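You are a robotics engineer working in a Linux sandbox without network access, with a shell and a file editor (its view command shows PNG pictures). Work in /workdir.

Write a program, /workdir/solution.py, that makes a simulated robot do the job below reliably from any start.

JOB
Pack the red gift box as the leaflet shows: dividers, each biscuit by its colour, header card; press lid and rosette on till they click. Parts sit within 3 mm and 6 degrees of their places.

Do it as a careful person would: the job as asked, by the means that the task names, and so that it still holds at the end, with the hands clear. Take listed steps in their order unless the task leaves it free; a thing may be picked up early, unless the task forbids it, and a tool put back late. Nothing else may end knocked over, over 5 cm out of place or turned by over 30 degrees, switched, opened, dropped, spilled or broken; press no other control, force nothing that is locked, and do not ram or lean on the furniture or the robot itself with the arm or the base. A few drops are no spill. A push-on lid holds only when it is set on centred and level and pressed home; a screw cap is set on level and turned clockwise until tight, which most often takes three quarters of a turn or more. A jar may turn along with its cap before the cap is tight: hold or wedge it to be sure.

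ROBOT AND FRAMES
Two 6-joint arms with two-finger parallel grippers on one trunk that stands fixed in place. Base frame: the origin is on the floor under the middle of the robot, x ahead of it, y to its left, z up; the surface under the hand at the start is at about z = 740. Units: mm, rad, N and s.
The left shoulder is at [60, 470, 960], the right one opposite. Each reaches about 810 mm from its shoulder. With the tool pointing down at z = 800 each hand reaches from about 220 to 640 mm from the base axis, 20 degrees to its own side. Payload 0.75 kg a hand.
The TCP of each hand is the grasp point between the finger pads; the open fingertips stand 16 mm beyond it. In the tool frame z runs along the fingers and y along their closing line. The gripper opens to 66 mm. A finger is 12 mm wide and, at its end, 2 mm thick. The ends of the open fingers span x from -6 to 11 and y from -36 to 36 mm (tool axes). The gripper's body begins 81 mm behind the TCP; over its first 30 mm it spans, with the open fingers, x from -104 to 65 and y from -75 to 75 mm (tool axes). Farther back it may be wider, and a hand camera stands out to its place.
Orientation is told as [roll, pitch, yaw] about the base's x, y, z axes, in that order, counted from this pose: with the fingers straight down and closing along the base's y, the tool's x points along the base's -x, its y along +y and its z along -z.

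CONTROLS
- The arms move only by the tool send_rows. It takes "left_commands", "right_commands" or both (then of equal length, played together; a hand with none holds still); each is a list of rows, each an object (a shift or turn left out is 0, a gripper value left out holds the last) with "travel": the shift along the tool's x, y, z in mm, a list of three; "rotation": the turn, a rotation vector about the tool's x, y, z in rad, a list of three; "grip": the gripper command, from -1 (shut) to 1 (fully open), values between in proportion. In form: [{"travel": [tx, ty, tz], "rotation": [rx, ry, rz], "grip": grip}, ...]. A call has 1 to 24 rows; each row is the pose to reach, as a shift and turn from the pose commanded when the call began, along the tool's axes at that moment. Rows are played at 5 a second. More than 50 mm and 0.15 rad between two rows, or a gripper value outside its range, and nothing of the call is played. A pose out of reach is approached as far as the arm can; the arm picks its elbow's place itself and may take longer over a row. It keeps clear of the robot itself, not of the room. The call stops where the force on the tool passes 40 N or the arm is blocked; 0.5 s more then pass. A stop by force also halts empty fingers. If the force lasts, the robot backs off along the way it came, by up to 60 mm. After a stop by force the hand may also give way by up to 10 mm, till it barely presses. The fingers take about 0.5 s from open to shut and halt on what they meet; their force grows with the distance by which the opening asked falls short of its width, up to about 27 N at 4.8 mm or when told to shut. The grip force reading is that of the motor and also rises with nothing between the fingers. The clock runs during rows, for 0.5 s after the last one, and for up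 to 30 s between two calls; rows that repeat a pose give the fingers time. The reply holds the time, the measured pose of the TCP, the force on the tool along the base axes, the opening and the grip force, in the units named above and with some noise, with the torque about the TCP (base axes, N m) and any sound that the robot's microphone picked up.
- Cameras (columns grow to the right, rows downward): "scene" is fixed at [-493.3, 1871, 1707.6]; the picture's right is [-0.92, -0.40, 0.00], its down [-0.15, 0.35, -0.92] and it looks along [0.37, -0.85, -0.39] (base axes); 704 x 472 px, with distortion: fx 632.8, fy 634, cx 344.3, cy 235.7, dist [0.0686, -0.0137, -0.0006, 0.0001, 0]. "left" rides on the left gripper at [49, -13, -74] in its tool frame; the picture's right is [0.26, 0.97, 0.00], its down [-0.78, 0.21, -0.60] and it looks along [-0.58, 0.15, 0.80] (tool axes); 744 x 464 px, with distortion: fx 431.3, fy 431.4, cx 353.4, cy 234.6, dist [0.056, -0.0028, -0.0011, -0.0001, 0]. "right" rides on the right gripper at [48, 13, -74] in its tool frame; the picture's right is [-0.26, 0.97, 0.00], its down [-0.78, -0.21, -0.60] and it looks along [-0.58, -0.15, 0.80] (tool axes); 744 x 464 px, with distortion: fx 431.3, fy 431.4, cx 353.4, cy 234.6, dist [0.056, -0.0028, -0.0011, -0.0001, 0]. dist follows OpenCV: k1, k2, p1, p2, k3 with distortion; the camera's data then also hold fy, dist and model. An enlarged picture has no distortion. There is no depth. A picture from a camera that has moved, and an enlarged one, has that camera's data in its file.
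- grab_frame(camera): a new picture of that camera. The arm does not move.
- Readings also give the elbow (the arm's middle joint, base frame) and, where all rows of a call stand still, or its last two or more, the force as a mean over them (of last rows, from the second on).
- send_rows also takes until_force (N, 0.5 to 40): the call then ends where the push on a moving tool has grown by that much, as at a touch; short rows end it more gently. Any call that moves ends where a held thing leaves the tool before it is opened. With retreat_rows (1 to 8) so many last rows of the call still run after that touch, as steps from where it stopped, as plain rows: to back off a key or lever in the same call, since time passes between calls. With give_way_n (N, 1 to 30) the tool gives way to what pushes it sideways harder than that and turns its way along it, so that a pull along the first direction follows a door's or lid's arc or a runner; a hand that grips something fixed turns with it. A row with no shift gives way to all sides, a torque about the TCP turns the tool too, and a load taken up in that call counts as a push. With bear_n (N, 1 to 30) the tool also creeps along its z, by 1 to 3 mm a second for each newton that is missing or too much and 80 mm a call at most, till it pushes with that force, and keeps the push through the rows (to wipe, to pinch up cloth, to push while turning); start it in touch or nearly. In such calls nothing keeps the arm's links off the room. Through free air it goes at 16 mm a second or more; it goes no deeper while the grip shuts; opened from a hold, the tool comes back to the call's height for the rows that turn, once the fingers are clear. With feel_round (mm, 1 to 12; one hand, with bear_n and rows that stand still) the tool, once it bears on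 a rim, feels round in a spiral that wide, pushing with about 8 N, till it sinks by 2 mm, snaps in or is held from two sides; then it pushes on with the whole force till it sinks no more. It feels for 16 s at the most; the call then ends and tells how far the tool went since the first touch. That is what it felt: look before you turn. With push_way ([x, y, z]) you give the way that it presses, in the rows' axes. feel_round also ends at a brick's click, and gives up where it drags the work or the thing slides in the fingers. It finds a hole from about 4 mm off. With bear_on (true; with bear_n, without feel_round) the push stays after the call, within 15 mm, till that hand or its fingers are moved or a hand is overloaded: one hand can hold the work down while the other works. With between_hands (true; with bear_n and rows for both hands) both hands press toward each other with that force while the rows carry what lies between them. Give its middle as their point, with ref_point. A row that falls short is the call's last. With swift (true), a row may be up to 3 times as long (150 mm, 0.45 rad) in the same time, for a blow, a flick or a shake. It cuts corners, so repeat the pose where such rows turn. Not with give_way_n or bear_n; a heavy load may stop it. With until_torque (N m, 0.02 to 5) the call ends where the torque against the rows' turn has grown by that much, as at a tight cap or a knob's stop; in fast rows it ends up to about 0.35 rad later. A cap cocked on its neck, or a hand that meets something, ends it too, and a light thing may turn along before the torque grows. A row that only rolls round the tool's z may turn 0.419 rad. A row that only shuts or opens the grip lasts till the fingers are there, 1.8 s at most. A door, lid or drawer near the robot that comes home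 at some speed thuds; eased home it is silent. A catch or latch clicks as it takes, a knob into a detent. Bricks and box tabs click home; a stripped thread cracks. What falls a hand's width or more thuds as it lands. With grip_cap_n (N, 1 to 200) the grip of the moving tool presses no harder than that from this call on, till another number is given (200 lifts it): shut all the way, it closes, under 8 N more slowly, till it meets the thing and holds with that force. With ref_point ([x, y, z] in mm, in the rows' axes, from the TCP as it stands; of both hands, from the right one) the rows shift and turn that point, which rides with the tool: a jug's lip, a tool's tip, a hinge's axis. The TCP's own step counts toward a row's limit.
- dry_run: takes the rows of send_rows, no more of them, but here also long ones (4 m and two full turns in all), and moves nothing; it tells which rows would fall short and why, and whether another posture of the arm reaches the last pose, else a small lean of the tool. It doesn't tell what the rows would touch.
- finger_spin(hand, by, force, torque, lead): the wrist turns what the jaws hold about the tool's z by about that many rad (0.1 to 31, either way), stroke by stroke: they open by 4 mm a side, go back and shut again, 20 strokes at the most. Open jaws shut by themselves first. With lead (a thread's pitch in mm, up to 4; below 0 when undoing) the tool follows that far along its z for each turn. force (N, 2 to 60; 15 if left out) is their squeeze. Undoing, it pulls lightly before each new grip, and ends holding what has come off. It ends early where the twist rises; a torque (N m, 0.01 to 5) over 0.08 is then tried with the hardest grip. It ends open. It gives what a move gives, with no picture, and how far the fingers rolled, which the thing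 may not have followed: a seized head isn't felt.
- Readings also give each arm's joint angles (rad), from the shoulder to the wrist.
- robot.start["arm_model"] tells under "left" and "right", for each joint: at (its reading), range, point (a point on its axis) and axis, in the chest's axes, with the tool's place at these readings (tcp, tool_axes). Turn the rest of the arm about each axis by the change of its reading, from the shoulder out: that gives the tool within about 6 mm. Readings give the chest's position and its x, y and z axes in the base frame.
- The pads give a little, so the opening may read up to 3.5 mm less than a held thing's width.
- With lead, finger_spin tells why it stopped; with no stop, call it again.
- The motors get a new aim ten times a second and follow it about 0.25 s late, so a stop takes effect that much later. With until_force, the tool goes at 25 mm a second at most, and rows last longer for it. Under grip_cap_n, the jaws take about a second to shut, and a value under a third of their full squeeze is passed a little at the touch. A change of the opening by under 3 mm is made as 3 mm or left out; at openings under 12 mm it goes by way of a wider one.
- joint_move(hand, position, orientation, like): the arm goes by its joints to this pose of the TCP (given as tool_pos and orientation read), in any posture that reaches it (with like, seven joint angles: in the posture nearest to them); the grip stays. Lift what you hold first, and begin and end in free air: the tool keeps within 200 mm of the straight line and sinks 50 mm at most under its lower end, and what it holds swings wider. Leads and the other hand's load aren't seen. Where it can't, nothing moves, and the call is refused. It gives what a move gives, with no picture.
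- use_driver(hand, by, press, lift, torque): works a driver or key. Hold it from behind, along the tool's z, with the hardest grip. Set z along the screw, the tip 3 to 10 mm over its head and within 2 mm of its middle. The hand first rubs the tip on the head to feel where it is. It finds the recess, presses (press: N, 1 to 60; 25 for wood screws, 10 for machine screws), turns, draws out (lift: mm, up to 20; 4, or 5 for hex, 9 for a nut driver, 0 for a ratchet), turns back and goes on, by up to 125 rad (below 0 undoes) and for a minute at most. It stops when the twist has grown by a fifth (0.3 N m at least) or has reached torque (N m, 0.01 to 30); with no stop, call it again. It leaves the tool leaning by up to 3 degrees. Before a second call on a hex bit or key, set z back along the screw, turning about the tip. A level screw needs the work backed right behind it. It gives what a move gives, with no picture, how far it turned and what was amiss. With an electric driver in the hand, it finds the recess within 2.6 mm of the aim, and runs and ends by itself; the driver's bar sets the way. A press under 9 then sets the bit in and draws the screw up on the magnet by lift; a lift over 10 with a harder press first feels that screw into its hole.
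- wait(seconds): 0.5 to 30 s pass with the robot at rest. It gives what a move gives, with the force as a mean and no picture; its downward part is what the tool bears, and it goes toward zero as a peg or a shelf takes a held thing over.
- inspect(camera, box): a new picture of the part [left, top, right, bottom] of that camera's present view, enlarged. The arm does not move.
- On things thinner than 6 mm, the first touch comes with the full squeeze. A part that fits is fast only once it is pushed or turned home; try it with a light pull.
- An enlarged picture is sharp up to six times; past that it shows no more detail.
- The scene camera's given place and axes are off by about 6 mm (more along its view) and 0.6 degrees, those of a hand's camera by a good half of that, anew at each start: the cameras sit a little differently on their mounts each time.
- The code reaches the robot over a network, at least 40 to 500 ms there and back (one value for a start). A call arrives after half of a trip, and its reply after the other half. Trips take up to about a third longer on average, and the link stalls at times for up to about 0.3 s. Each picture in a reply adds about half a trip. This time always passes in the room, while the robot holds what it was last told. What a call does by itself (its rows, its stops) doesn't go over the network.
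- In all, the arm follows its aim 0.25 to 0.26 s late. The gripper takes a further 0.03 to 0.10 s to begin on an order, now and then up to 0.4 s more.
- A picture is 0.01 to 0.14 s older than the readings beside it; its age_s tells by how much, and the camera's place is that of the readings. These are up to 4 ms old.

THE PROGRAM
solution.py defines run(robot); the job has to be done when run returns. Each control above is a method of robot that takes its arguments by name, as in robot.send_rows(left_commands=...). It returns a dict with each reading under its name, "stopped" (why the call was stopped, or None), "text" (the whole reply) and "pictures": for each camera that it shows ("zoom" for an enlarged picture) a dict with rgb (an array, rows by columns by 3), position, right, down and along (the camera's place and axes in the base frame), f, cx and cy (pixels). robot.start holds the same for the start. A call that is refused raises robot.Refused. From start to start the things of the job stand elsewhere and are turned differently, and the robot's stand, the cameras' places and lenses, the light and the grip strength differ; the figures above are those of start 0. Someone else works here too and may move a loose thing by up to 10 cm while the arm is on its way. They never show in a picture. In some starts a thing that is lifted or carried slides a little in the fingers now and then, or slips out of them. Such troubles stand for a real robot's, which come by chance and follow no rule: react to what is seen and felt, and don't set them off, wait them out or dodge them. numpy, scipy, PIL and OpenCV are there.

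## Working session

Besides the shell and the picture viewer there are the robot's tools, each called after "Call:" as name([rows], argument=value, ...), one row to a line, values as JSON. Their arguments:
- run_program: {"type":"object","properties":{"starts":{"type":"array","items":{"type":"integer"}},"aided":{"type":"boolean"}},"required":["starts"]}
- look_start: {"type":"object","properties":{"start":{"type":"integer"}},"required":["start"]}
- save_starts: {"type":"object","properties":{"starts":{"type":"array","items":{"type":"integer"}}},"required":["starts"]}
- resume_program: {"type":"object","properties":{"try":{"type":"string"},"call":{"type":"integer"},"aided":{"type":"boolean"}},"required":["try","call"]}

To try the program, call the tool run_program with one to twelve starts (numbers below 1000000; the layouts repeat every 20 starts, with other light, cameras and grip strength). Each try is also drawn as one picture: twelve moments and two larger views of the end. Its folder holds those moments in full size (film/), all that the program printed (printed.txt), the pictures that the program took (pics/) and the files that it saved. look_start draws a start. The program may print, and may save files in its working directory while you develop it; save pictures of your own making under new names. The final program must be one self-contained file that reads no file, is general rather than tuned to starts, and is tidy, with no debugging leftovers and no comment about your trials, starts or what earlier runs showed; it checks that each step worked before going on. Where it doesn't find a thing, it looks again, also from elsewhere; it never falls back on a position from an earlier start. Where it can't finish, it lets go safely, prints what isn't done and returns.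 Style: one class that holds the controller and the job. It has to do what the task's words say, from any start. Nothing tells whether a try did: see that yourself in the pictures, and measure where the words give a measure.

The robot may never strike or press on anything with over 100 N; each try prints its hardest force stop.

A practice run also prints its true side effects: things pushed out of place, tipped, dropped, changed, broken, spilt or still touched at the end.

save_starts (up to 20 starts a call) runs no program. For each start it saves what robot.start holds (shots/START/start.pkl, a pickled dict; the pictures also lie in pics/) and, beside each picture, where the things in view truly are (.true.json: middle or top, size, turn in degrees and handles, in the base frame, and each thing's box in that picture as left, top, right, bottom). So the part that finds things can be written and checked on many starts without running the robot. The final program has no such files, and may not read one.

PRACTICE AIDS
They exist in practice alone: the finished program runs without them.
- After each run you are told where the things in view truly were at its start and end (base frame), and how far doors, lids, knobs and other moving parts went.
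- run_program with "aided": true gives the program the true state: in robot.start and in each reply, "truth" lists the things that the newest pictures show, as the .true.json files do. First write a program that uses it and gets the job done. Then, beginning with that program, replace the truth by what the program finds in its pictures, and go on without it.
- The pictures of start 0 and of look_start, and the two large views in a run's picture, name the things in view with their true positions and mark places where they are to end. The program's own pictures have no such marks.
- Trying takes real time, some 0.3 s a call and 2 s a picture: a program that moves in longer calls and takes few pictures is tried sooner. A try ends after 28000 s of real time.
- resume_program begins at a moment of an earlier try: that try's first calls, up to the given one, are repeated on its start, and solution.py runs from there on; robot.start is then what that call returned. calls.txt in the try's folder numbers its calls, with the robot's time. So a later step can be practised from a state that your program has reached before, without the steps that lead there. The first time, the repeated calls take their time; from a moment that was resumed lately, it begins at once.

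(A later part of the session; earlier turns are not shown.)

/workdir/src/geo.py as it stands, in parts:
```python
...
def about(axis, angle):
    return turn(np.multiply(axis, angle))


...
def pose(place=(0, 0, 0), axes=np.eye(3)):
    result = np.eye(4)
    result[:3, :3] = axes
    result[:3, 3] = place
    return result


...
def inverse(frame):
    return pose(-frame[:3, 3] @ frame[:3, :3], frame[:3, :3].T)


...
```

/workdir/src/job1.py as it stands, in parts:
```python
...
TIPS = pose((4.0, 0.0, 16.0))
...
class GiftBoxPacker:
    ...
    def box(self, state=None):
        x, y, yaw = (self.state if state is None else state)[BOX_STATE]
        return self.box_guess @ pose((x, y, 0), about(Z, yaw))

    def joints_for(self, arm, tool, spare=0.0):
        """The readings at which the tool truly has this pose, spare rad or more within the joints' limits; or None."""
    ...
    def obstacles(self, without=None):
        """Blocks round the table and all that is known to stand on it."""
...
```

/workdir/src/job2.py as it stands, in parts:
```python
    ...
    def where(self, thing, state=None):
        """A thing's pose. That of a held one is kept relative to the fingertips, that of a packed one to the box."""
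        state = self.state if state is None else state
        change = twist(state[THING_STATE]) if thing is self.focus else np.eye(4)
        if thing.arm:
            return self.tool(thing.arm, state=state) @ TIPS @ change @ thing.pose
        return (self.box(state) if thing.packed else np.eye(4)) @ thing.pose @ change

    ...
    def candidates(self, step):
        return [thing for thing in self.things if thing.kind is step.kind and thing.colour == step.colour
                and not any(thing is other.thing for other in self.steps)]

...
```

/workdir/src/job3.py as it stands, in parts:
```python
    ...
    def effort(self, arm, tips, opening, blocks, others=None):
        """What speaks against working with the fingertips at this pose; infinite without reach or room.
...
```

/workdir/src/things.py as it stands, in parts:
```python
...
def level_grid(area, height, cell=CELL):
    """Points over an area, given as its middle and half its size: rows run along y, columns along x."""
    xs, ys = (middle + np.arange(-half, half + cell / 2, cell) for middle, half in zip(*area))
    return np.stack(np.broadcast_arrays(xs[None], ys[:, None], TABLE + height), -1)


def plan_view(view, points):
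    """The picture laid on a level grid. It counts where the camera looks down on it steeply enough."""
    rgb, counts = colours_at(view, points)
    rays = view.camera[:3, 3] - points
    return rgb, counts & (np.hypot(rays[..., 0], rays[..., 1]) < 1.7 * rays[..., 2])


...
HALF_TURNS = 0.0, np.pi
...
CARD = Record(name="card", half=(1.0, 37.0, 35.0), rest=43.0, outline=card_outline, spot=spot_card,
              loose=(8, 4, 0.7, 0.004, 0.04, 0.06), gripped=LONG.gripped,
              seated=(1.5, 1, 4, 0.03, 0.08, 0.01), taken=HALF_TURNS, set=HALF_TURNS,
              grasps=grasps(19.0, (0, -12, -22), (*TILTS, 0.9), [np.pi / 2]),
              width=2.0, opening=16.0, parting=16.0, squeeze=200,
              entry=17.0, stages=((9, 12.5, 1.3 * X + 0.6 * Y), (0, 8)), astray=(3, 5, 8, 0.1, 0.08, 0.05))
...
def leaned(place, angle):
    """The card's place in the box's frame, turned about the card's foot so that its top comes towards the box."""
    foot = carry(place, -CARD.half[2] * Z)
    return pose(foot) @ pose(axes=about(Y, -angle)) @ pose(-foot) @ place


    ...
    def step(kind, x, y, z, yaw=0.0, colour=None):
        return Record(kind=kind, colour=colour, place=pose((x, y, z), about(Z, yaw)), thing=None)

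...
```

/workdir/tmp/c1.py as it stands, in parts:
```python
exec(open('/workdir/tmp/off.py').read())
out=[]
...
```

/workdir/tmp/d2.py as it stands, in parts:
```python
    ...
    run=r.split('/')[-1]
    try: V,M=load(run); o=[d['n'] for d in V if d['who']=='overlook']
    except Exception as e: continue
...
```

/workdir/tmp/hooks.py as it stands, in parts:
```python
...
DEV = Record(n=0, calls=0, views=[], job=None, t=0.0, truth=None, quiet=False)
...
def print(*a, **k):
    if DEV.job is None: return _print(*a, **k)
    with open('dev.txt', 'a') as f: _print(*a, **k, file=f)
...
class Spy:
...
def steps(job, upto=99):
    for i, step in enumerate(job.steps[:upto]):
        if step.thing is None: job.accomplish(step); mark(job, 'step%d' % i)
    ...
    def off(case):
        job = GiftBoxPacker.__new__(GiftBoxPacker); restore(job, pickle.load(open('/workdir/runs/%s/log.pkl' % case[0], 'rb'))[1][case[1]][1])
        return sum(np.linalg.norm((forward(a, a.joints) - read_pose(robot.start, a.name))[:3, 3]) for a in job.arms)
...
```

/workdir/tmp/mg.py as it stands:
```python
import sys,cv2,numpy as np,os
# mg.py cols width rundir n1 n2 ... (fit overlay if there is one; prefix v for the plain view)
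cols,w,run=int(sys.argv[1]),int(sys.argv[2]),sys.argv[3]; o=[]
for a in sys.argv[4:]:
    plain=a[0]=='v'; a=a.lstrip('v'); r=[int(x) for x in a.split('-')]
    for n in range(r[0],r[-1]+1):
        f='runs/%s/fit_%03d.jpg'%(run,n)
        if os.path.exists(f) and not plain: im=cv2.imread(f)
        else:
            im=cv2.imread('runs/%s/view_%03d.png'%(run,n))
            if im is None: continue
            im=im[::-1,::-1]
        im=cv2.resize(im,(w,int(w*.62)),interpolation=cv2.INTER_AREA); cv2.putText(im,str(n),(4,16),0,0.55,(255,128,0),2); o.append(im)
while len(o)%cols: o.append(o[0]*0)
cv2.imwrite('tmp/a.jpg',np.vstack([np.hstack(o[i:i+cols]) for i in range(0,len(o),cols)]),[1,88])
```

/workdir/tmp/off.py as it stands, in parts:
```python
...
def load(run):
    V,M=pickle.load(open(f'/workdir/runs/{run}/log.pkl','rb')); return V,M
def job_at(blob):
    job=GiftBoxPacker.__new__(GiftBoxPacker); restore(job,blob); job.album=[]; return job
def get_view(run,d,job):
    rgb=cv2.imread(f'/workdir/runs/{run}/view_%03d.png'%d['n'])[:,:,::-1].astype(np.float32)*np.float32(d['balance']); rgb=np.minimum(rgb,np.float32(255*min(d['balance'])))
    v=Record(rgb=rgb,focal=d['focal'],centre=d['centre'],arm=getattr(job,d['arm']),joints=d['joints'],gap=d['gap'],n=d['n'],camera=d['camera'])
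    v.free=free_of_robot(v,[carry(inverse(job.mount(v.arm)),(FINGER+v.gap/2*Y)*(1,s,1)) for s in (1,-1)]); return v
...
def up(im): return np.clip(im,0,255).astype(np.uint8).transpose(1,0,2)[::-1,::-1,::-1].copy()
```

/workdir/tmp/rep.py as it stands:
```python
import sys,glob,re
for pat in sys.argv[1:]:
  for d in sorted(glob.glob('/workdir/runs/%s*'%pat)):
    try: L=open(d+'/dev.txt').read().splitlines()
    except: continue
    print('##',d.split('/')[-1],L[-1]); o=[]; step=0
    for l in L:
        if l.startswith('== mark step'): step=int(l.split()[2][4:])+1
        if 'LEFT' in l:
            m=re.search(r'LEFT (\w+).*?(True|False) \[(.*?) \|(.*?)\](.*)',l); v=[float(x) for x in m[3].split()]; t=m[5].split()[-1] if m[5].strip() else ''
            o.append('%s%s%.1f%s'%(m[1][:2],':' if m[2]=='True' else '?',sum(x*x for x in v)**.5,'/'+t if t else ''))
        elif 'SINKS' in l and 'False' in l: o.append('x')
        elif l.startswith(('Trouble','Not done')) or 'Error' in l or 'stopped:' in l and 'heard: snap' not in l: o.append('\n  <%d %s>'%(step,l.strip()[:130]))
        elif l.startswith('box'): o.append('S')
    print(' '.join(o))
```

```bash
cd /workdir; python tmp/rep.py 038 | cut -c1-400; for d in runs/038*; do echo $d $(tail -1 $d/dev.txt) $(grep -c . $d/dev.txt) "$(grep -h 'packed\|Not done' $d/dev.txt)" $(grep -c STROKE $d/dev.txt); done
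```

```text
## 038_start38 calls 1087 views 275 cpu 150
S lo:0.4 lo:1.4 sh:0.5/0.2 x sh:1.1/0.3 sh:0.4/1.1 br:1.3/0.6 pi:1.1/1.6 gr:1.2/0.7 wh:0.4/2.0 pi:3.0/2.2 gr:0.1/0.5 wh:0.3/1.5 br:0.6/0.7 gr:1.3/0.4 wh:0.2/0.7 
  <15 Trouble: the biscuit is not between the fingers> S br:1.8/2.6 pi:0.6/46.8 x x x ca:1.7 li:0.4 ro:1.3 ro:3.7
## 038_start41 calls 839 views 240 cpu 172
S lo:0.2 lo:1.2 sh:1.0/0.1 sh:0.9/0.3 sh:0.9/0.9 br:0.8/1.0 pi:0.5/0.6 gr:0.7/1.9 wh:0.7/1.3 pi:0.6/1.0 gr:1.0/0.6 wh:0.2/0.8 br:2.1/1.0 gr:0.4/1.0 wh:4.2/0.7 br:1.8/1.5 pi:0.5/48.0 ca:1.3 li:0.5 ro:1.4 ro:1.0
## 038_start42 calls 1387 views 491 cpu 184
S S S lo:1.6 lo:1.2 sh:0.4/0.7 sh:2.1/0.0 sh:0.2/0.1 br:0.5/0.2 pi:1.7/2.4 gr:0.7/0.1 
  <8 Trouble: the biscuit is not where it was> S wh:1.0/1.0 pi:2.4/1.9 gr:0.6/1.0 wh:0.2/1.0 br:0.7/0.1 gr:1.0/1.0 wh:0.3/1.5 br:0.5/1.4 pi:0.4/47.0 ca:0.9 x 
  <18 Trouble: the lid is not seen in the hand> x 
  <18 Trouble: the lid is not seen in the hand> x x x x x 
  <18 Trouble: the lid does not go on> x x x x x 
  <18 Trouble: the lid does not go on> 
  <18 call 917 send_rows stopped: stopped in row 5 (right hand): the force on the tool passed its limit at 45 N (the readings are from a> 
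  <18 call 918 send_rows stopped: stopped in row 6 (right hand): the force on the tool passed its limit at 46 N (the readings are from a> x x x x 
  <18 Trouble: the lid does not go on> x 
  <18 Trouble: the lid is not seen in the hand> x 
  <18 Trouble: the lid is not seen in the hand> x x 
  <18 Trouble: the lid is not seen in the hand> x 
  <18 Trouble: the lid is not seen in the hand> x 
  <18 Trouble: the lid is not seen in the hand> x x x x x 
  <18 Trouble: the lid does not go on> x 
  <18 Trouble: the lid is not seen in the hand> x 
  <18 Trouble: the right arm cannot reach along its way> 
  <18 Trouble: the right arm cannot reach its goal> 
  <18 call 1267 send_rows stopped: None | right hand out of reach, approached as far as the arm can: row 5 (row 5: joint 2 at its end (1> 
  <18 Trouble: the right arm cannot reach its goal> 
  <18 call 1269 send_rows stopped: None | right hand out of reach, approached as far as the arm can: row 5 (row 5: joint 2 at its end (1> x 
  <18 call 1321 send_rows stopped: stopped in row 3 (right hand): the force on the tool passed its limit at 40 N (the readings are from > 
  <18 call 1322 send_rows stopped: stopped in row 6 (right hand): the force on the tool passed its limit at 41 N (the readings are from > li:0.6 ro:4.0 ro:1.2
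## 038_start47 calls 850 views 224 cpu 92
S lo:0.3 lo:0.4 sh:0.4/0.5 sh:2.2/0.6 sh:0.7/0.2 br:0.8/0.9 pi:1.5/1.9 gr:0.6/0.5 wh:2.0/1.3 pi:0.5/2.2 gr:1.0/0.4 wh:0.3/1.2 br:0.9/1.0 gr:0.2/2.1 wh:1.2/0.6 br:1.2/0.7 pi:2.2/48.3 x x x 
  <17 Trouble: the left arm cannot reach along its way> 
  <17 Trouble: the left arm cannot reach its goal> 
  <17 Trouble: the left arm cannot reach its goal> 
  <17 Trouble: the left arm cannot reach its goal> 
  <17 call 843 send_rows stopped: None | left hand out of reach, approached as far as the arm can: row 4 (row 4: the arm is stretched; s> 
  <17 Trouble: the left arm cannot reach its goal> 
  <17 Trouble: the card could not be set down> 
  <17 call 845 send_rows stopped: stopped in row 3 (left hand): the force on the tool changed by as much as was asked; the commanded pos> 
  <17 call 847 send_rows stopped: None | left hand out of reach, approached as far as the arm can: row 2 (row 2: the arm is stretched; s> 
  <17 Not done: card, lid, rosette>
## 038_start52 calls 1193 views 408 cpu 234
S S S lo:0.1 lo:1.2 sh:2.0/0.1 sh:1.9/0.5 sh:0.8/0.4 br:0.4/0.7 pi:1.0/0.4 gr:0.9/1.1 wh:0.8/0.5 pi:0.7/1.2 gr:1.0/1.7 wh:1.5/0.4 br:0.7/1.4 gr:0.6/0.2 wh:0.1/0.4 br:0.6/1.5 pi:0.2/46.3 ca:1.6 x li:1.2 S S S S S S S S S S 
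  <19 Trouble: no rosette could be brought to its place> 
  <19 Not done: rosette>
## 038_start54 calls 819 views 248 cpu 152
S lo:0.2 lo:0.4 sh:2.0/0.4 sh:1.2/0.3 sh:0.3/0.6 br:0.2/1.2 pi:1.1/1.1 gr:1.4/1.2 wh:1.4/1.4 pi:0.8/48.7 gr:0.6/0.6 
  <11 call 446 send_rows stopped: None | right hand out of reach, approached as far as the arm can: row 1 (row 1: the arm can't take tha> 
  <11 Trouble: the biscuit is not between the fingers> S wh:1.0/0.8 br:1.4/1.2 gr:0.7/0.9 wh:1.8/0.4 br:0.4/1.8 pi:0.7/1.5 
  <17 Trouble: the card is not where it was> S 
  <17 Trouble: the card is not where it was> S 
  <17 Trouble: the card is not where it was> S 
  <17 Trouble: the card is not where it was> S 
  <17 Trouble: the card is not where it was> S 
  <17 Trouble: the card is not where it was> S 
  <17 Trouble: the card is not where it was> S 
  <17 Trouble: the card is not where it was> S 
  <17 Trouble: the card is not where it was> S 
  <17 Trouble: the card is not where it was> 
  <17 Trouble: no card could be brought to its place> 
  <17 Not done: card, lid, rosette>
## 038_start57 calls 844 views 254 cpu 150
S S lo:0.0 lo:0.3 sh:2.4/0.1 sh:1.8/0.5 sh:1.0/0.5 br:0.9/1.6 pi:0.2/0.3 gr:0.4/1.0 wh:0.4/1.2 pi:0.2/46.5 gr:0.6/1.1 wh:0.8/0.7 br:0.4/0.7 gr:1.0/0.4 wh:0.7/1.0 br:2.8/2.9 pi:1.5/1.8 ca:0.8 li:0.8 ro:1.1 ro:0.5
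## 038_start66 calls 928 views 244 cpu 187
S lo:0.4 lo:0.4 sh:0.5/0.1 sh:0.4/0.3 sh:1.0/1.1 br:1.9/2.7 pi:2.5/45.8 gr:0.7/1.1 wh:2.0/1.0 pi:1.5/1.9 gr:0.9/1.1 wh:0.8/0.4 br:1.2/0.2 gr:0.1/1.1 wh:0.6/1.1 br:1.1/0.7 pi:0.3/0.8 ca:2.9 li:0.9 ro:2.4 ro:2.1
runs/038_start38 calls 1087 views 275 cpu 150 614 The box is packed. 1
runs/038_start41 calls 839 views 240 cpu 172 540 The box is packed. 0
runs/038_start42 calls 1387 views 491 cpu 184 892 The box is packed. 0
runs/038_start47 calls 850 views 224 cpu 92 507 Not done: card, lid, rosette 3
runs/038_start52 calls 1193 views 408 cpu 234 568 Not done: rosette 0
runs/038_start54 calls 819 views 248 cpu 152 512 Not done: card, lid, rosette 0
runs/038_start57 calls 844 views 254 cpu 150 548 The box is packed. 1
runs/038_start66 calls 928 views 244 cpu 187 549 The box is packed. 1
```

```bash
cd /workdir && sed -n '/PICK card/,$p' runs/038_start47/dev.txt | cut -c1-170 | head -42; echo; sed -n '/PICK card/,$p' runs/038_start54/dev.txt | cut -c1-170 | grep -v "^box\|^long" | head -12
```

```text
PICK card None left cost 7.3 at [324.81  -0.75]  to [78.98  0.   38.  ] offset -22.0 tilt 0.45 call 753 view 200
   sight True v200 140/146 rest 307/433 s7 94% in box [-159.0 2.3 43.1 | 0.0 0.1 179.5] 
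   slide True [0.9 -0.1 0.2 | -0.3 -0.1 0.1] [ 3. -3.  0.] gap 16.4 call 760
   settle 0 True [0.9 -0.1 0.2 | -0.3 -0.1 0.1]
   slide True [-0.3 -0.8 -0.5 | 0.1 0.1 -0.0] [-6.  7. -1.] gap 16.4 call 761
   settle 1 True [0.2 -0.5 -0.3 | 0.1 0.2 0.0]
   slide True [0.6 -0.1 -3.1 | 0.4 0.1 -0.2] [ 1.  1. -2.] gap 1.5 call 764
   sight True v202 213/213 rest 227/236 s4 100% in box [81.8 -0.8 89.3 | 22.3 -0.6 -178.6] in hand [0.5 0.0 0.0 | 0.0 0.1 -0.0]
   slide True [-0.3 -1.7 2.9 | 0.0 -0.2 0.0] [ 5. -3.  1.] gap 1.5 call 769
   settle 2 True [0.1 0.7 -2.1 | 0.5 0.4 -0.2]
   sight True v204 145/132 rest 178/193 s6 107% in box [79.2 0.9 55.6 | -20.8 -0.6 178.6] in hand [0.7 0.0 0.3 | 0.0 0.0 0.0]
   settle 7 True [-0.2 0.4 -0.1 | 0.1 0.0 -0.1]
   settle 0 True [-0.2 0.4 0.5 | 0.1 0.0 -0.1]
   slide True [-2.0 1.0 -5.8 | 0.0 0.8 0.3] [-3.  2. -3.] gap 1.5 call 782
   sight True v206 104/100 rest 137/175 s13 98% in box [75.3 0.3 41.4 | 20.4 0.3 -178.7] in hand [1.9 0.1 -0.4 | 0.2 0.3 0.2]
   SINKS 9 False height 3.6
   slide True [-1.0 0.6 -3.4 | 0.4 0.3 -0.1] [ 0. -0. -1.] gap 1.5 call 785
   sight True v208 218/217 rest 197/235 s9 101% in box [74.3 0.1 78.5 | -20.2 -0.2 178.6] in hand [2.1 0.1 -0.8 | -0.0 -0.0 0.1]
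   slide True [-0.1 2.3 -1.6 | 0.1 0.1 -0.2] [-4.  3. -2.] gap 1.5 call 788
   settle 5 True [-0.5 1.0 -2.3 | -0.1 -0.1 -0.1]
   sight True v210 139/131 rest 161/191 s5 101% in box [78.5 0.7 54.1 | -21.6 0.3 178.6] in hand [2.5 0.1 -0.3 | 0.0 -0.1 0.1]
   settle 7 True [0.0 0.6 0.7 | -0.1 -0.3 0.2]
   settle 0 True [0.0 0.6 0.6 | -0.1 -0.3 0.2]
   slide True [1.1 0.7 -0.6 | -0.2 0.0 -0.0] [ 4. -3. -2.] gap 1.5 call 804
   sight True v212 128/116 rest 152/181 s14 107% in box [78.6 -0.5 50.3 | -21.6 9.1 178.1] in hand [-0.8 0.3 -2.3 | 0.0 -5.7 0.3]
   SINKS 9 False height 16.2
   slide True [-1.2 0.7 -5.5 | 0.4 0.2 -0.0] [ 16. -13.  -1.] gap 1.5 call 807
   sight True v214 215/216 rest 195/223 s5 100% in box [78.3 -0.6 77.3 | -21.2 8.2 178.0] in hand [-0.8 0.1 -2.1 | -0.0 -5.4 0.0]
   slide True [-1.1 1.6 -3.5 | 0.4 0.3 -0.1] [ 19. -17.   3.] gap 1.5 call 810
   settle 3 True [0.1 -0.1 1.4 | -0.4 -0.3 0.1]
   sight True v216 178/167 rest 157/186 s7 99% in box [78.8 -0.2 59.5 | 22.0 -0.2 -178.4] in hand [-0.5 0.2 -1.7 | -0.1 -5.1 0.1]
   settle 7 False [-1.8 3.5 -2.8 | -0.2 0.0 -0.0]
   settle 7 True [-0.7 0.7 -1.5 | -1.0 -1.2 -0.1]
   slide True [1.0 0.3 1.8 | -0.1 -0.1 0.3] [-9. 10. -0.] gap 1.5 call 830
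   sight True v218 129/118 rest 142/172 s9 105% in box [79.0 -0.2 50.8 | 21.7 -7.2 -178.3] in hand [-2.6 0.3 -3.2 | -0.1 -9.7 0.2]
   slide True [1.1 1.5 5.2 | -0.0 -0.0 -0.0] [-22.  19.  -0.] gap 1.5 call 833
   sight True v220 128/118 rest 89/170 s12 109% in box [80.4 0.9 52.5 | -21.3 9.6 178.5] in hand [-4.4 0.4 -4.1 | -0.0 -11.5 -0.1]
   SINKS 9 False height 18.6
   slide True [-0.8 0.9 -0.5 | -0.1 0.2 -0.2] [ 13. -12.   2.] gap 1.5 call 836
   sight True v222 210/212 rest 183/215 s6 98% in box [78.8 0.9 82.0 | -21.0 10.0 177.7] in hand [-3.5 0.1 -3.6 | -0.1 -11.4 0.0]
Trouble: the left arm cannot reach along its way
   slide True [-0.9 1.3 -1.0 | 0.3 0.3 -0.1] [-10.   7.  -3.] gap 1.5 call 839

PICK card None right cost 5.1 at [334.67 -59.1 ]  to [87.3  0.  39. ] offset -22.0 tilt 0.60 call 705 view 201
   sight False v201 52/146 rest 288/380 s8 6% in box [-158.2 1.6 43.0 | 0.0 0.0 -1.7] 
Trouble: the card is not where it was
   slide True [1.1 1.3 1.1 | 0.2 -0.2 -0.1] [-2.  0. -1.] gap 65.9 call 711
PICK card None right cost 7.4 at [330.67 -58.6 ]  to [87.3  0.  39. ] offset -12.0 tilt 0.60 call 717 view 206
   sight False v206 57/145 rest 261/350 s11 10% in box [-162.2 2.1 43.0 | 0.0 0.0 0.6] 
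Trouble: the card is not where it was
   slide True [0.3 -0.3 0.9 | 0.1 -0.3 0.0] [-1. -0. -1.] gap 65.9 call 723
PICK card None right cost 10.2 at [330.42 -58.85]  to [83.11  0.   38.75] offset -22.0 tilt 0.30 call 730 view 211
   sight False v211 54/143 rest 252/333 s18 8% in box [-162.5 1.7 43.0 | 0.0 0.0 0.6] 
Trouble: the card is not where it was
   slide True [0.3 -0.4 -1.5 | -0.3 0.1 0.1] [ 2.  2. -3.] gap 65.9 call 735
```

```bash
cd /workdir && python tmp/mg.py 2 700 038_start54 n201 n202 v201 v202
```

```text
Traceback (most recent call last):
  File "/workdir/tmp/mg.py", line 5, in <module>
    plain=a[0]=='v'; a=a.lstrip('v'); r=[int(x) for x in a.split('-')]
                                         ~~~^^^
ValueError: invalid literal for int() with base 10: 'n201'
```

View /workdir/tmp/a.jpg

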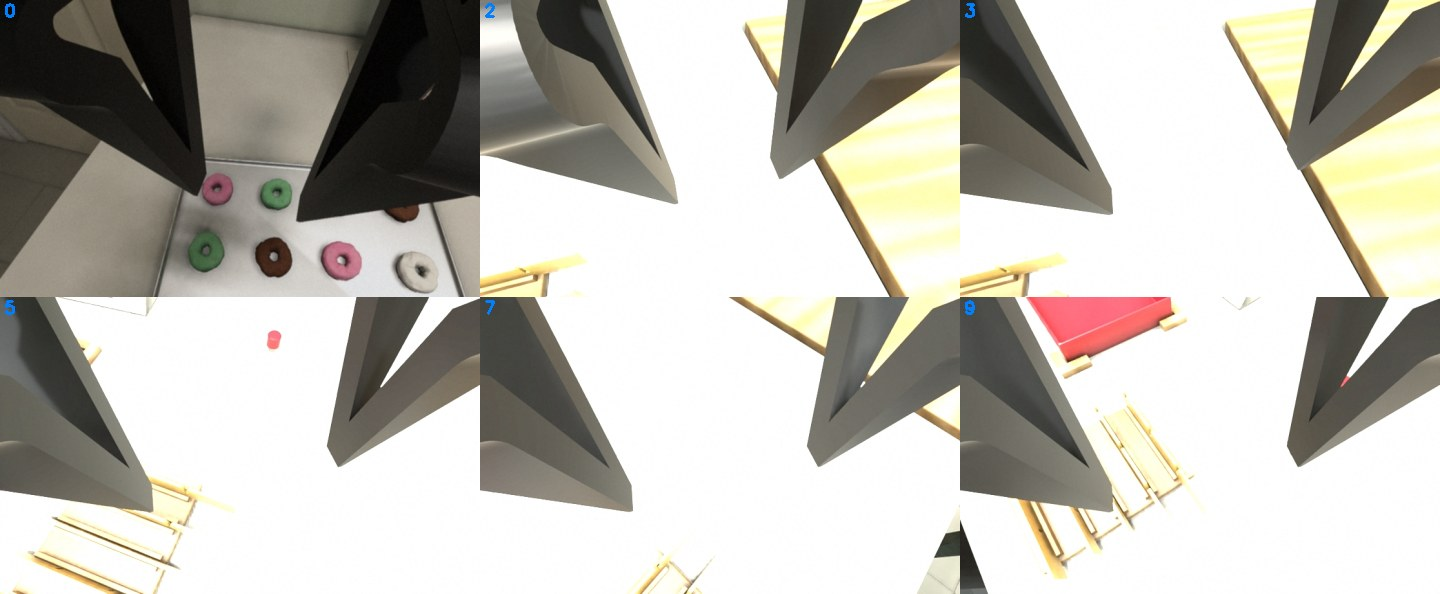

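```bash
cd /workdir && python tmp/mg.py 2 700 038_start54 201 202 v201 v202
```

```text
(no output)
```

View /workdir/tmp/a.jpg

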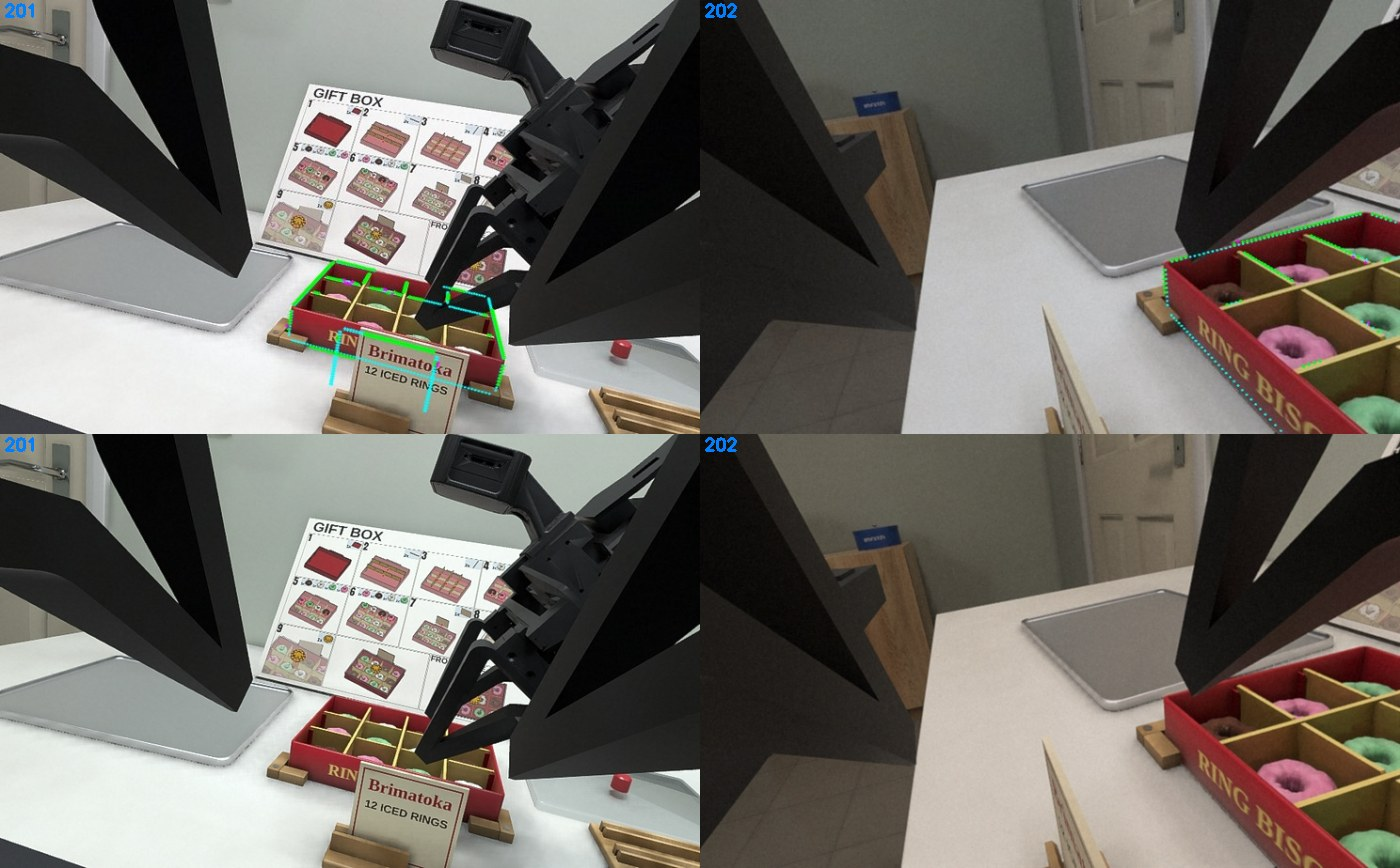

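```bash
cd /workdir && grep -n "PICK\|Trouble\|stopped" runs/038_start54/dev.txt | cut -c1-190 | sed -n '1,32p'; cat > tmp/e1.py <<'E'
exec(open('tmp/off.py').read()); DEV.quiet=True
import sys
run=sys.argv[1]; V,M=load(run); ims=[]; off=eval(sys.argv[2]); h=float(sys.argv[3])
for d in V:
    if d['who']=='overlook' or d['n']<16 and d['n']>4:
        job=job_at(d['state']); v=get_view(run,d,job)
        pts=level_grid((job.box()[:2,3]+off,(60,90)),h,1.0); rgb,c=plan_view(v,pts)
        if c.mean()>0.7: im=up(rgb*c[...,None]); cv2.putText(im,str(d['n']),(2,12),0,0.45,(255,0,0),1); ims.append(im)
ims=ims[:28]; ims+=[ims[0]*0]*(-len(ims)%7)
cv2.imwrite('tmp/a.jpg',np.vstack([np.hstack(ims[i:i+7]) for i in range(0,len(ims),7)]),[1,92])
E
python tmp/e1.py 038_start54 "(-169,0)" 10
```

```text
17:PICK long divider None right cost 2.7 at [ 414.59 -304.01]  to [24.  0. 18.] offset 24.0 tilt 0.30 call 65 view 29
44:PICK long divider None right cost 1.8 at [ 445.25 -304.  ]  to [-24.   0.  18.] offset -24.0 tilt 0.00 call 96 view 42
71:PICK short divider None right cost 3.1 at [ 382.46 -304.  ]  to [ 0. 48. 18.] offset -45.0 tilt 0.15 call 131 view 55
98:PICK short divider None right cost 2.3 at [ 318.71 -303.25]  to [ 0.  0. 18.] offset -45.0 tilt 0.00 call 164 view 68
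125:PICK short divider None right cost 1.6 at [ 349.46 -304.  ]  to [  0. -48.  18.] offset 0.0 tilt 0.00 call 195 view 81
152:PICK biscuit brown left cost 2.0 at [502.46 273.  ]  to [-48.  72.  12.] offset 0.0 tilt 0.30 call 228 view 94
169:PICK biscuit pink left cost 2.5 at [448.46 136.5 ]  to [-48.  24.  12.] offset 0.0 tilt 0.45 call 253 view 101
186:PICK biscuit green left cost 3.7 at [571.46 277.5 ]  to [-48. -24.  12.] offset 0.0 tilt 0.45 call 277 view 108
203:PICK biscuit white left cost 3.0 at [431.96 337.5 ]  to [-183.09   80.01    8.  ] offset 0.0 tilt 0.00 call 307 view 117
214:PICK biscuit white right cost 2.0 at [311.05  20.14]  to [-48. -72.  12.] offset 0.0 tilt 0.15 call 323 view 118
231:PICK biscuit pink left cost 2.4 at [566.96 343.5 ]  to [ 0. 72. 12.] offset 0.0 tilt 0.45 call 354 view 125
248:PICK biscuit green left cost 2.8 at [440.96 201.  ]  to [-0. 24. 12.] offset 0.0 tilt 0.45 call 379 view 132
265:PICK biscuit white left cost 2.9 at [437.96 267.  ]  to [-182.97   80.65    8.  ] offset 0.0 tilt 0.00 call 409 view 141
276:PICK biscuit white right cost 1.9 at [310.8   19.93]  to [  0. -24.  12.] offset 0.0 tilt 0.30 call 424 view 142
282:   call 446 send_rows stopped: None | right hand out of reach, approached as far as the arm can: row 1 (row 1: the arm can't take that pose from this posture; short by 0.0 mm and 0.052 r
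283:Trouble: the biscuit is not between the fingers
286:PICK biscuit white right cost 3.8 at [311.47  20.13]  to [  0. -24.  12.] offset 0.0 tilt 0.15 call 457 view 146
306:PICK biscuit brown left cost 3.1 at [574.46 213.  ]  to [-159.05   81.09    8.  ] offset 0.0 tilt 0.15 call 510 view 155
317:PICK biscuit brown right cost 2.1 at [334.94  20.01]  to [  0. -72.  12.] offset 0.0 tilt 0.15 call 524 view 156
334:PICK biscuit green left cost 3.4 at [497.96 339.  ]  to [48. 72. 12.] offset 0.0 tilt 0.45 call 556 view 163
351:PICK biscuit white left cost 3.7 at [512.47 138.63]  to [48. 24. 12.] offset 0.0 tilt 0.60 call 585 view 170
368:PICK biscuit brown left cost 3.3 at [580.46 142.5 ]  to [-171.31  104.4     8.  ] offset 0.0 tilt 0.30 call 614 view 179
379:PICK biscuit brown right cost 2.3 at [322.99  43.95]  to [ 48. -24.  12.] offset 0.0 tilt 0.30 call 627 view 180
396:PICK biscuit pink left cost 3.4 at [510.97 209.13]  to [-158.94   80.63    8.  ] offset 0.0 tilt 0.15 call 655 view 189
407:PICK biscuit pink right cost 2.4 at [334.97  19.96]  to [ 48. -72.  12.] offset 0.0 tilt 0.15 call 670 view 190
452:PICK card None right cost 5.1 at [334.67 -59.1 ]  to [87.3  0.  39. ] offset -22.0 tilt 0.60 call 705 view 201
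454:Trouble: the card is not where it was
458:PICK card None right cost 7.4 at [330.67 -58.6 ]  to [87.3  0.  39. ] offset -12.0 tilt 0.60 call 717 view 206
460:Trouble: the card is not where it was
464:PICK card None right cost 10.2 at [330.42 -58.85]  to [83.11  0.   38.75] offset -22.0 tilt 0.30 call 730 view 211
466:Trouble: the card is not where it was
470:PICK card None right cost 12.3 at [330.92 -58.35]  to [83.11  0.   38.75] offset -22.0 tilt 0.45 call 742 view 216
```

View /workdir/tmp/a.jpg

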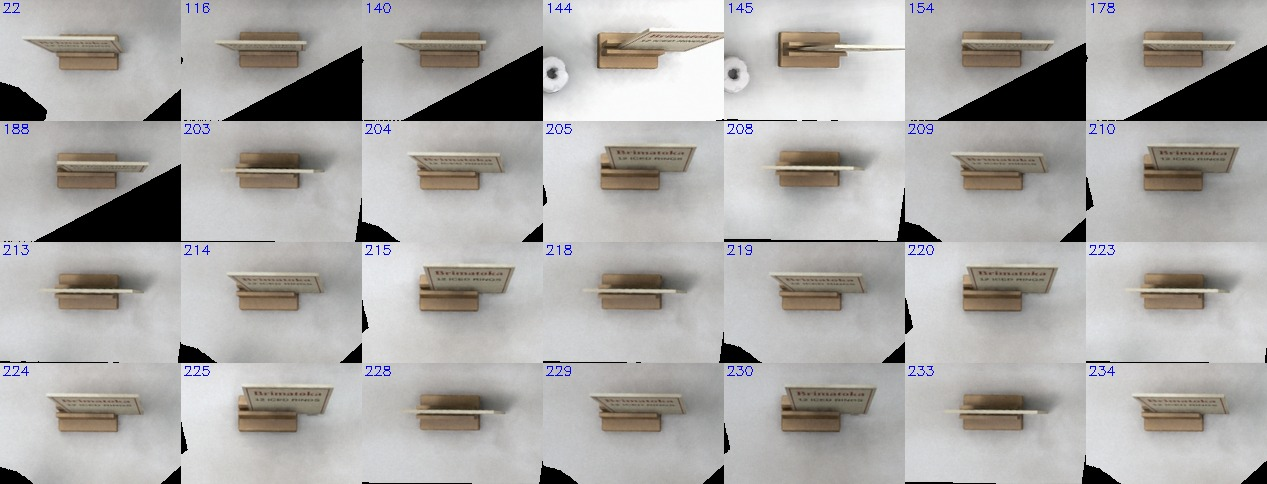

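```bash
cd /workdir && sed -n '265,292p' runs/038_start54/dev.txt | cut -c1-330; sed -n '425,450p' runs/038_start54/calls.txt | cut -c1-200; python tmp/mg.py 2 600 038_start54 142 146
```

```text
PICK biscuit white left cost 2.9 at [437.96 267.  ]  to [-182.97   80.65    8.  ] offset 0.0 tilt 0.00 call 409 view 141
   sight True v141 68/71 rest 0/0 s0 94% in box [-60.5 329.7 12.0 | 0.0 0.0 -29.5] 
   slide True [-0.4 0.5 -0.9 | 0.2 -0.0 0.1] [ 4. -2. -0.] gap 51.9 call 413
   settle 0 True [-0.4 0.5 -0.9 | 0.2 -0.0 0.1]
   slide True [0.5 0.8 -0.0 | 0.2 -0.2 0.2] [ 0. -0.  1.] gap 51.9 call 414
   settle 1 True [-0.3 0.5 0.4 | 0.0 -0.0 -0.2]
   slide True [-0.1 0.2 -1.7 | 0.1 0.2 0.0] [ 7. -5. -1.] gap 35.9 call 417
   slide True [1.2 -0.6 2.3 | -0.1 -0.1 -0.0] [-0.  3.  1.] gap 35.9 call 420
   settle 1 True [-0.1 -0.5 2.5 | 0.0 0.1 -0.0]
   slide True [-0.2 0.9 -0.5 | 0.0 0.0 -0.1] [ 3. -5. -0.] gap 35.9 call 422
   slide True [1.1 0.7 -2.7 | 0.1 -0.1 0.0] [  5. -11.  -1.] gap 51.9 call 424
PICK biscuit white right cost 1.9 at [310.8   19.93]  to [  0. -24.  12.] offset 0.0 tilt 0.30 call 424 view 142
   sight True v142 45/44 rest 29/45 s1 105% in box [-183.9 80.3 7.8 | -0.0 0.0 60.5] 
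   slide True [2.3 4.3 11.5 | 1.1 -1.0 0.7] [-1. -4.  7.] gap 51.9 call 429
   settle 7 False [2.9 5.1 9.7 | 0.7 -0.5 0.3]
   slide True [5.0 8.0 21.0 | 2.1 -1.5 0.8] [-3. -3. 16.] gap 51.9 call 437
   settle 7 False [4.7 7.6 18.4 | 1.4 -0.8 0.7]
   call 446 send_rows stopped: None | right hand out of reach, approached as far as the arm can: row 1 (row 1: the arm can't take that pose from this posture; short by 0.0 mm and 0.052 rad) right joints allow a turn about the tool's z of: [2.967, -3.142]
Trouble: the biscuit is not between the fingers
box [493.1 -62.4] leaflet [155.23  54.96] 0
long (469 -62 -1) long (517 -63 179) short(493 -62 -91) short(494 -14 -91) short(493 -110 -91) brown(446 10 -46) green(444 -87 -46) pink(494 9 -46) pink(446 -38 -46) green(494 -39 -46) white(443 -135 44) card(335 -59 -2) pink(511 209 0) white(512 139 0) white(311 20 0) lid(550 -308 -1) roset(505 -541 0) brown(574 213 0) green(49
PICK biscuit white right cost 3.8 at [311.47  20.13]  to [  0. -24.  12.] offset 0.0 tilt 0.15 call 457 view 146
   sight True v146 55/66 rest 21/41 s2 79% in box [-179.1 81.2 7.9 | -0.0 0.0 30.5] 
   slide True [-2.9 -7.9 -18.6 | -2.0 1.0 -0.8] [ 8. 15. -3.] gap 51.5 call 463
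   settle 7 False [-3.0 -5.8 -13.2 | -1.2 0.9 -0.2]
   slide True [-0.7 -3.5 -6.0 | -0.7 0.3 -0.5] [ 5. 11.  3.] gap 51.1 call 471
   settle 7 True [-0.9 -0.1 1.6 | 0.2 0.1 -0.1]
   slide True [-1.3 -0.3 -1.1 | -0.1 0.4 -0.1] [2. 5. 2.] gap 35.5 call 480
425 947.2 s send_rows
426 952.8 s send_rows
427 953.2 s inspect
428 954.7 s send_rows
429 957.0 s send_rows
430 959.1 s send_rows
431 961.2 s send_rows
432 963.3 s send_rows
433 965.3 s send_rows
434 967.4 s send_rows
435 969.5 s send_rows
436 971.6 s send_rows
437 973.9 s send_rows
438 976.2 s send_rows
439 978.5 s send_rows
440 980.8 s send_rows
441 983.1 s send_rows
442 985.4 s send_rows
443 987.7 s send_rows
444 990.2 s send_rows
445 996.1 s send_rows
446 998.2 s send_rows
447 999.3 s send_rows
448 1001.4 s send_rows
449 1002.6 s joint_move
450 1003.9 s send_rows
```

View /workdir/tmp/a.jpg

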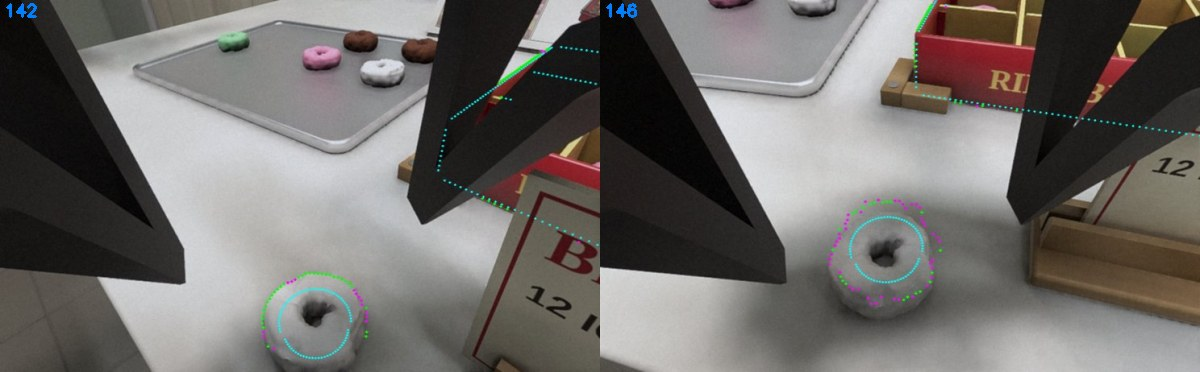

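```bash
cd /workdir && cat > tmp/k1.py <<'E'
exec(open('tmp/off.py').read()); DEV.quiet=True
np.set_printoptions(precision=3)
import sys
for run in sys.argv[1:]:
    V,M=load(run); job=job_at(M['step16'][1]); step=job.steps[17]; th=job.candidates(step)[0]; blocks=job.obstacles(th)
    print(run,job.box()[:2,3])
    for arm in job.arms:
      for lean in (0,0.12,0.24,0.36):
        o=[]
        for g,c in CARD.grasps:
            tgt=job.box()@leaned(step.place,lean)
            e=[(job.effort(arm,tgt@pose(axes=about(Z,y))@g,16,blocks),y) for y in HALF_TURNS]; e1,y=min(e)
            e2=min(job.effort(arm,job.where(th)@pose(axes=about(Z,y))@g,16,blocks) for y in HALF_TURNS)
            if e1<99:
                q=job.joints_for(arm,tgt@pose(axes=about(Z,y))@g@inverse(TIPS))
                o.append((c+e1+e2,'%d t%.2f c%.1f set%.1f pick%.1f q2 %.2f el %.2f'%(g[1,3],np.arccos(-g[2,2]),c,e1,e2,q[1],q[2]-arm.bend)))
        if o: print('  ',arm.name,lean,' | '.join(s for _,s in sorted(o)[:2]))
E
python tmp/k1.py 038_start47 038_start38 038_start66 038_start54; python - <<'E'
exec(open('/workdir/tmp/off.py').read())
np.set_printoptions(precision=1)
for r in sorted(glob.glob('/workdir/runs/038*')):
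    V,M=load(r.split('/')[-1]); L=np.array([[a.lead for a in job_at(d['state']).arms] for d in V[30::6]])*1000
    print(r[-7:],'median',np.median(L[:,1],0).ravel(),'max',np.abs(L).max((0,1,2)))
E
```

```text
038_start47 [492.673  -1.577]
   left 0 -22 t0.90 c2.5 set6.3 pick4.2 q2 1.16 el 0.52
   left 0.12 -22 t0.60 c1.2 set2.3 pick1.3 q2 1.10 el 0.50 | -22 t0.75 c1.8 set2.1 pick2.7 q2 1.06 el 0.65
   left 0.24 -22 t0.45 c0.7 set1.6 pick0.6 q2 1.04 el 0.59 | -12 t0.45 c0.6 set1.9 pick0.6 q2 1.08 el 0.51
   left 0.36 -22 t0.30 c0.4 set1.3 pick0.4 q2 1.01 el 0.64 | -12 t0.30 c0.3 set1.5 pick0.4 q2 1.05 el 0.56
   right 0.12 -22 t0.75 c1.8 set2.6 pick2.5 q2 1.12 el 0.52 | -22 t0.90 c2.5 set2.8 pick4.0 q2 1.12 el 0.62
   right 0.24 -22 t0.45 c0.7 set2.0 pick0.6 q2 1.08 el 0.50 | -22 t0.60 c1.2 set1.7 pick1.2 q2 1.03 el 0.66
   right 0.36 -22 t0.30 c0.4 set1.5 pick0.4 q2 1.04 el 0.58 | -22 t0.45 c0.7 set1.2 pick0.6 q2 0.98 el 0.75
038_start38 [538.265  -9.29 ]
   left 0.36 -22 t0.60 c1.2 set2.4 pick1.0 q2 1.13 el 0.48 | -22 t0.75 c1.8 set2.4 pick1.9 q2 1.11 el 0.59
   right 0.36 -22 t0.60 c1.2 set2.0 pick1.2 q2 1.09 el 0.57 | -12 t0.60 c1.1 set2.4 pick1.2 q2 1.13 el 0.49
038_start66 [537.064 -58.752]
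   right 0.12 -22 t0.75 c1.8 set7.0 pick2.6 q2 1.18 el 0.41 | -22 t0.90 c2.5 set6.9 pick3.7 q2 1.17 el 0.49
   right 0.24 -22 t0.45 c0.7 set2.3 pick0.8 q2 1.09 el 0.47 | -22 t0.60 c1.2 set2.0 pick1.5 q2 1.05 el 0.61
   right 0.36 -22 t0.30 c0.4 set1.4 pick0.5 q2 1.02 el 0.61 | -12 t0.30 c0.3 set1.7 pick0.5 q2 1.06 el 0.54
038_start54 [492.857 -62.731]
   left 0.36 -22 t0.60 c1.2 set2.2 pick0.9 q2 1.12 el 0.51 | -22 t0.75 c1.8 set2.1 pick1.9 q2 1.09 el 0.64
   right 0 -22 t0.60 c1.2 set2.2 pick1.7 q2 1.07 el 0.54 | -12 t0.60 c1.1 set2.5 pick1.6 q2 1.10 el 0.48
   right 0.12 -22 t0.30 c0.4 set2.0 pick0.5 q2 1.06 el 0.48 | -22 t0.45 c0.7 set1.5 pick0.8 q2 0.99 el 0.67
   right 0.24 -22 t0.30 c0.4 set1.1 pick0.5 q2 0.93 el 0.76 | -12 t0.30 c0.3 set1.2 pick0.5 q2 0.96 el 0.70
   right 0.36 -22 t0.15 c0.2 set0.9 pick0.4 q2 0.91 el 0.81 | -12 t0.15 c0.1 set1.0 pick0.4 q2 0.94 el 0.75
start38 median [  3.8  21.   11.4   7.5   1.8   6.9  -3.2 -23.2  -7.4  -5.5  -8.3  -7.1] max [10.3 52.5 33.  21.9 18.5 29.4]
start41 median [  3.3  16.5   7.8   1.7   4.3   4.2  -2.1 -16.   -9.5  -1.7  -2.5  -3.9] max [ 4.8 24.4 18.1  5.6 10.6 10.1]
start42 median [  2.5  18.    7.2   3.6   1.4   1.8  -3.4 -23.4  -7.7  -3.3  -2.4  -3.1] max [ 7.9 28.2 14.4 11.  11.1 10.7]
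start47 median [  1.8  21.    4.6   7.2   3.7   2.6  -3.  -17.4 -10.3  -4.7  -3.2  -3.7] max [ 5.4 33.2 22.5 12.3 13.6 15.1]
start52 median [  3.6  17.2   7.1   2.2   0.6   2.3  -3.  -14.9  -5.   -1.5  -3.7  -1.5] max [ 7.  24.2 13.3  6.9 11.1  8.1]
start54 median [  2.3  18.2   4.9   5.    3.2   3.3  -2.8 -17.   -4.7  -3.1  -3.4  -4.2] max [ 4.2 52.5 19.9 15.3 10.  30.1]
start57 median [  2.1  18.    2.8   4.1   5.6   1.5  -3.1 -14.5 -10.   -1.4  -2.3  -5. ] max [ 5.9 26.1 15.1  9.1  8.4  8.6]
start66 median [  3.   22.1   2.9   3.2   4.4   3.8  -2.4 -18.7 -10.   -4.3  -3.6   0.4] max [ 6.9 28.5 17.9 10.5 12.9  8.3]
```

```bash
cd /workdir && python tmp/mg.py 2 720 038_start47 206 207 v212 v213; sed -n '/PICK card/,/LEFT card/p' runs/038_start38/dev.txt | grep "sight\|SINKS" | cut -c1-150
```

```text
   sight True v222 146/146 rest 307/395 s20 101% in box [-156.6 -10.6 43.1 | -0.1 2.5 0.7] 
   sight True v224 220/216 rest 213/306 s7 102% in box [76.3 -0.3 78.9 | -0.4 -20.6 0.3] in hand [-0.1 -0.1 1.0 | 0.1 0.2 -0.1]
   sight True v226 150/127 rest 236/296 s16 106% in box [75.5 0.1 55.7 | 0.2 -20.7 0.1] in hand [1.4 0.1 1.4 | -0.0 0.2 -0.0]
   sight True v228 155/128 rest 234/287 s9 104% in box [78.7 2.9 56.9 | 5.0 -21.2 0.6] in hand [-1.0 -0.1 0.5 | 0.0 -4.7 -0.1]
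   SINKS 9 False height 23.5
   sight True v230 222/213 rest 228/291 s6 103% in box [79.2 0.9 79.6 | 4.6 -21.0 0.5] in hand [-0.8 -0.1 0.5 | 0.0 -4.7 -0.0]
   sight True v232 148/124 rest 226/270 s3 106% in box [75.4 1.6 54.3 | -0.2 -20.2 0.2] in hand [-1.1 -0.0 1.0 | 0.0 -4.8 -0.0]
   sight True v234 143/119 rest 221/267 s2 109% in box [75.4 2.1 52.6 | 0.2 -21.3 0.0] in hand [-1.2 -0.1 1.1 | 0.0 -4.8 -0.1]
   sight True v236 136/109 rest 226/264 s14 107% in box [77.6 2.2 49.6 | 2.9 -21.7 -1.2] in hand [-2.4 -0.8 0.9 | 0.5 -6.9 0.2]
   SINKS 9 False height 15.1
   sight True v238 215/215 rest 242/292 s11 99% in box [79.1 2.6 87.1 | 3.0 -22.0 -1.0] in hand [-2.2 -0.2 -0.6 | 0.1 -7.0 -0.1]
   sight True v240 181/141 rest 236/281 s6 125% in box [75.9 1.9 60.8 | -0.2 -20.4 0.2] in hand [-2.1 -0.2 -0.6 | 0.1 -6.8 -0.1]
   sight True v242 148/114 rest 215/255 s4 107% in box [79.8 1.8 52.3 | 0.8 -21.5 0.2] in hand [-2.3 -0.5 -0.8 | 0.2 -7.3 -0.1]
   SINKS 9 False height 16.3
   sight True v244 218/217 rest 204/268 s20 101% in box [82.4 2.4 94.4 | 1.3 -22.4 -0.1] in hand [-3.3 -0.4 -0.6 | 0.2 -7.5 -0.0]
   sight True v246 138/120 rest 213/259 s6 107% in box [74.0 0.7 52.0 | 0.3 -20.8 -0.3] in hand [-2.5 -0.1 -0.0 | 0.0 -7.4 -0.0]
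   sight True v248 127/109 rest 207/251 s3 105% in box [77.1 0.4 46.0 | 0.3 -21.0 0.2] in hand [-2.4 -0.4 0.1 | 0.1 -7.3 -0.0]
   SINKS 9 True height 9.5
   sight True v250 232/234 rest 149/186 s11 99% in box [88.8 0.8 39.1 | 0.3 3.7 0.2] 
```

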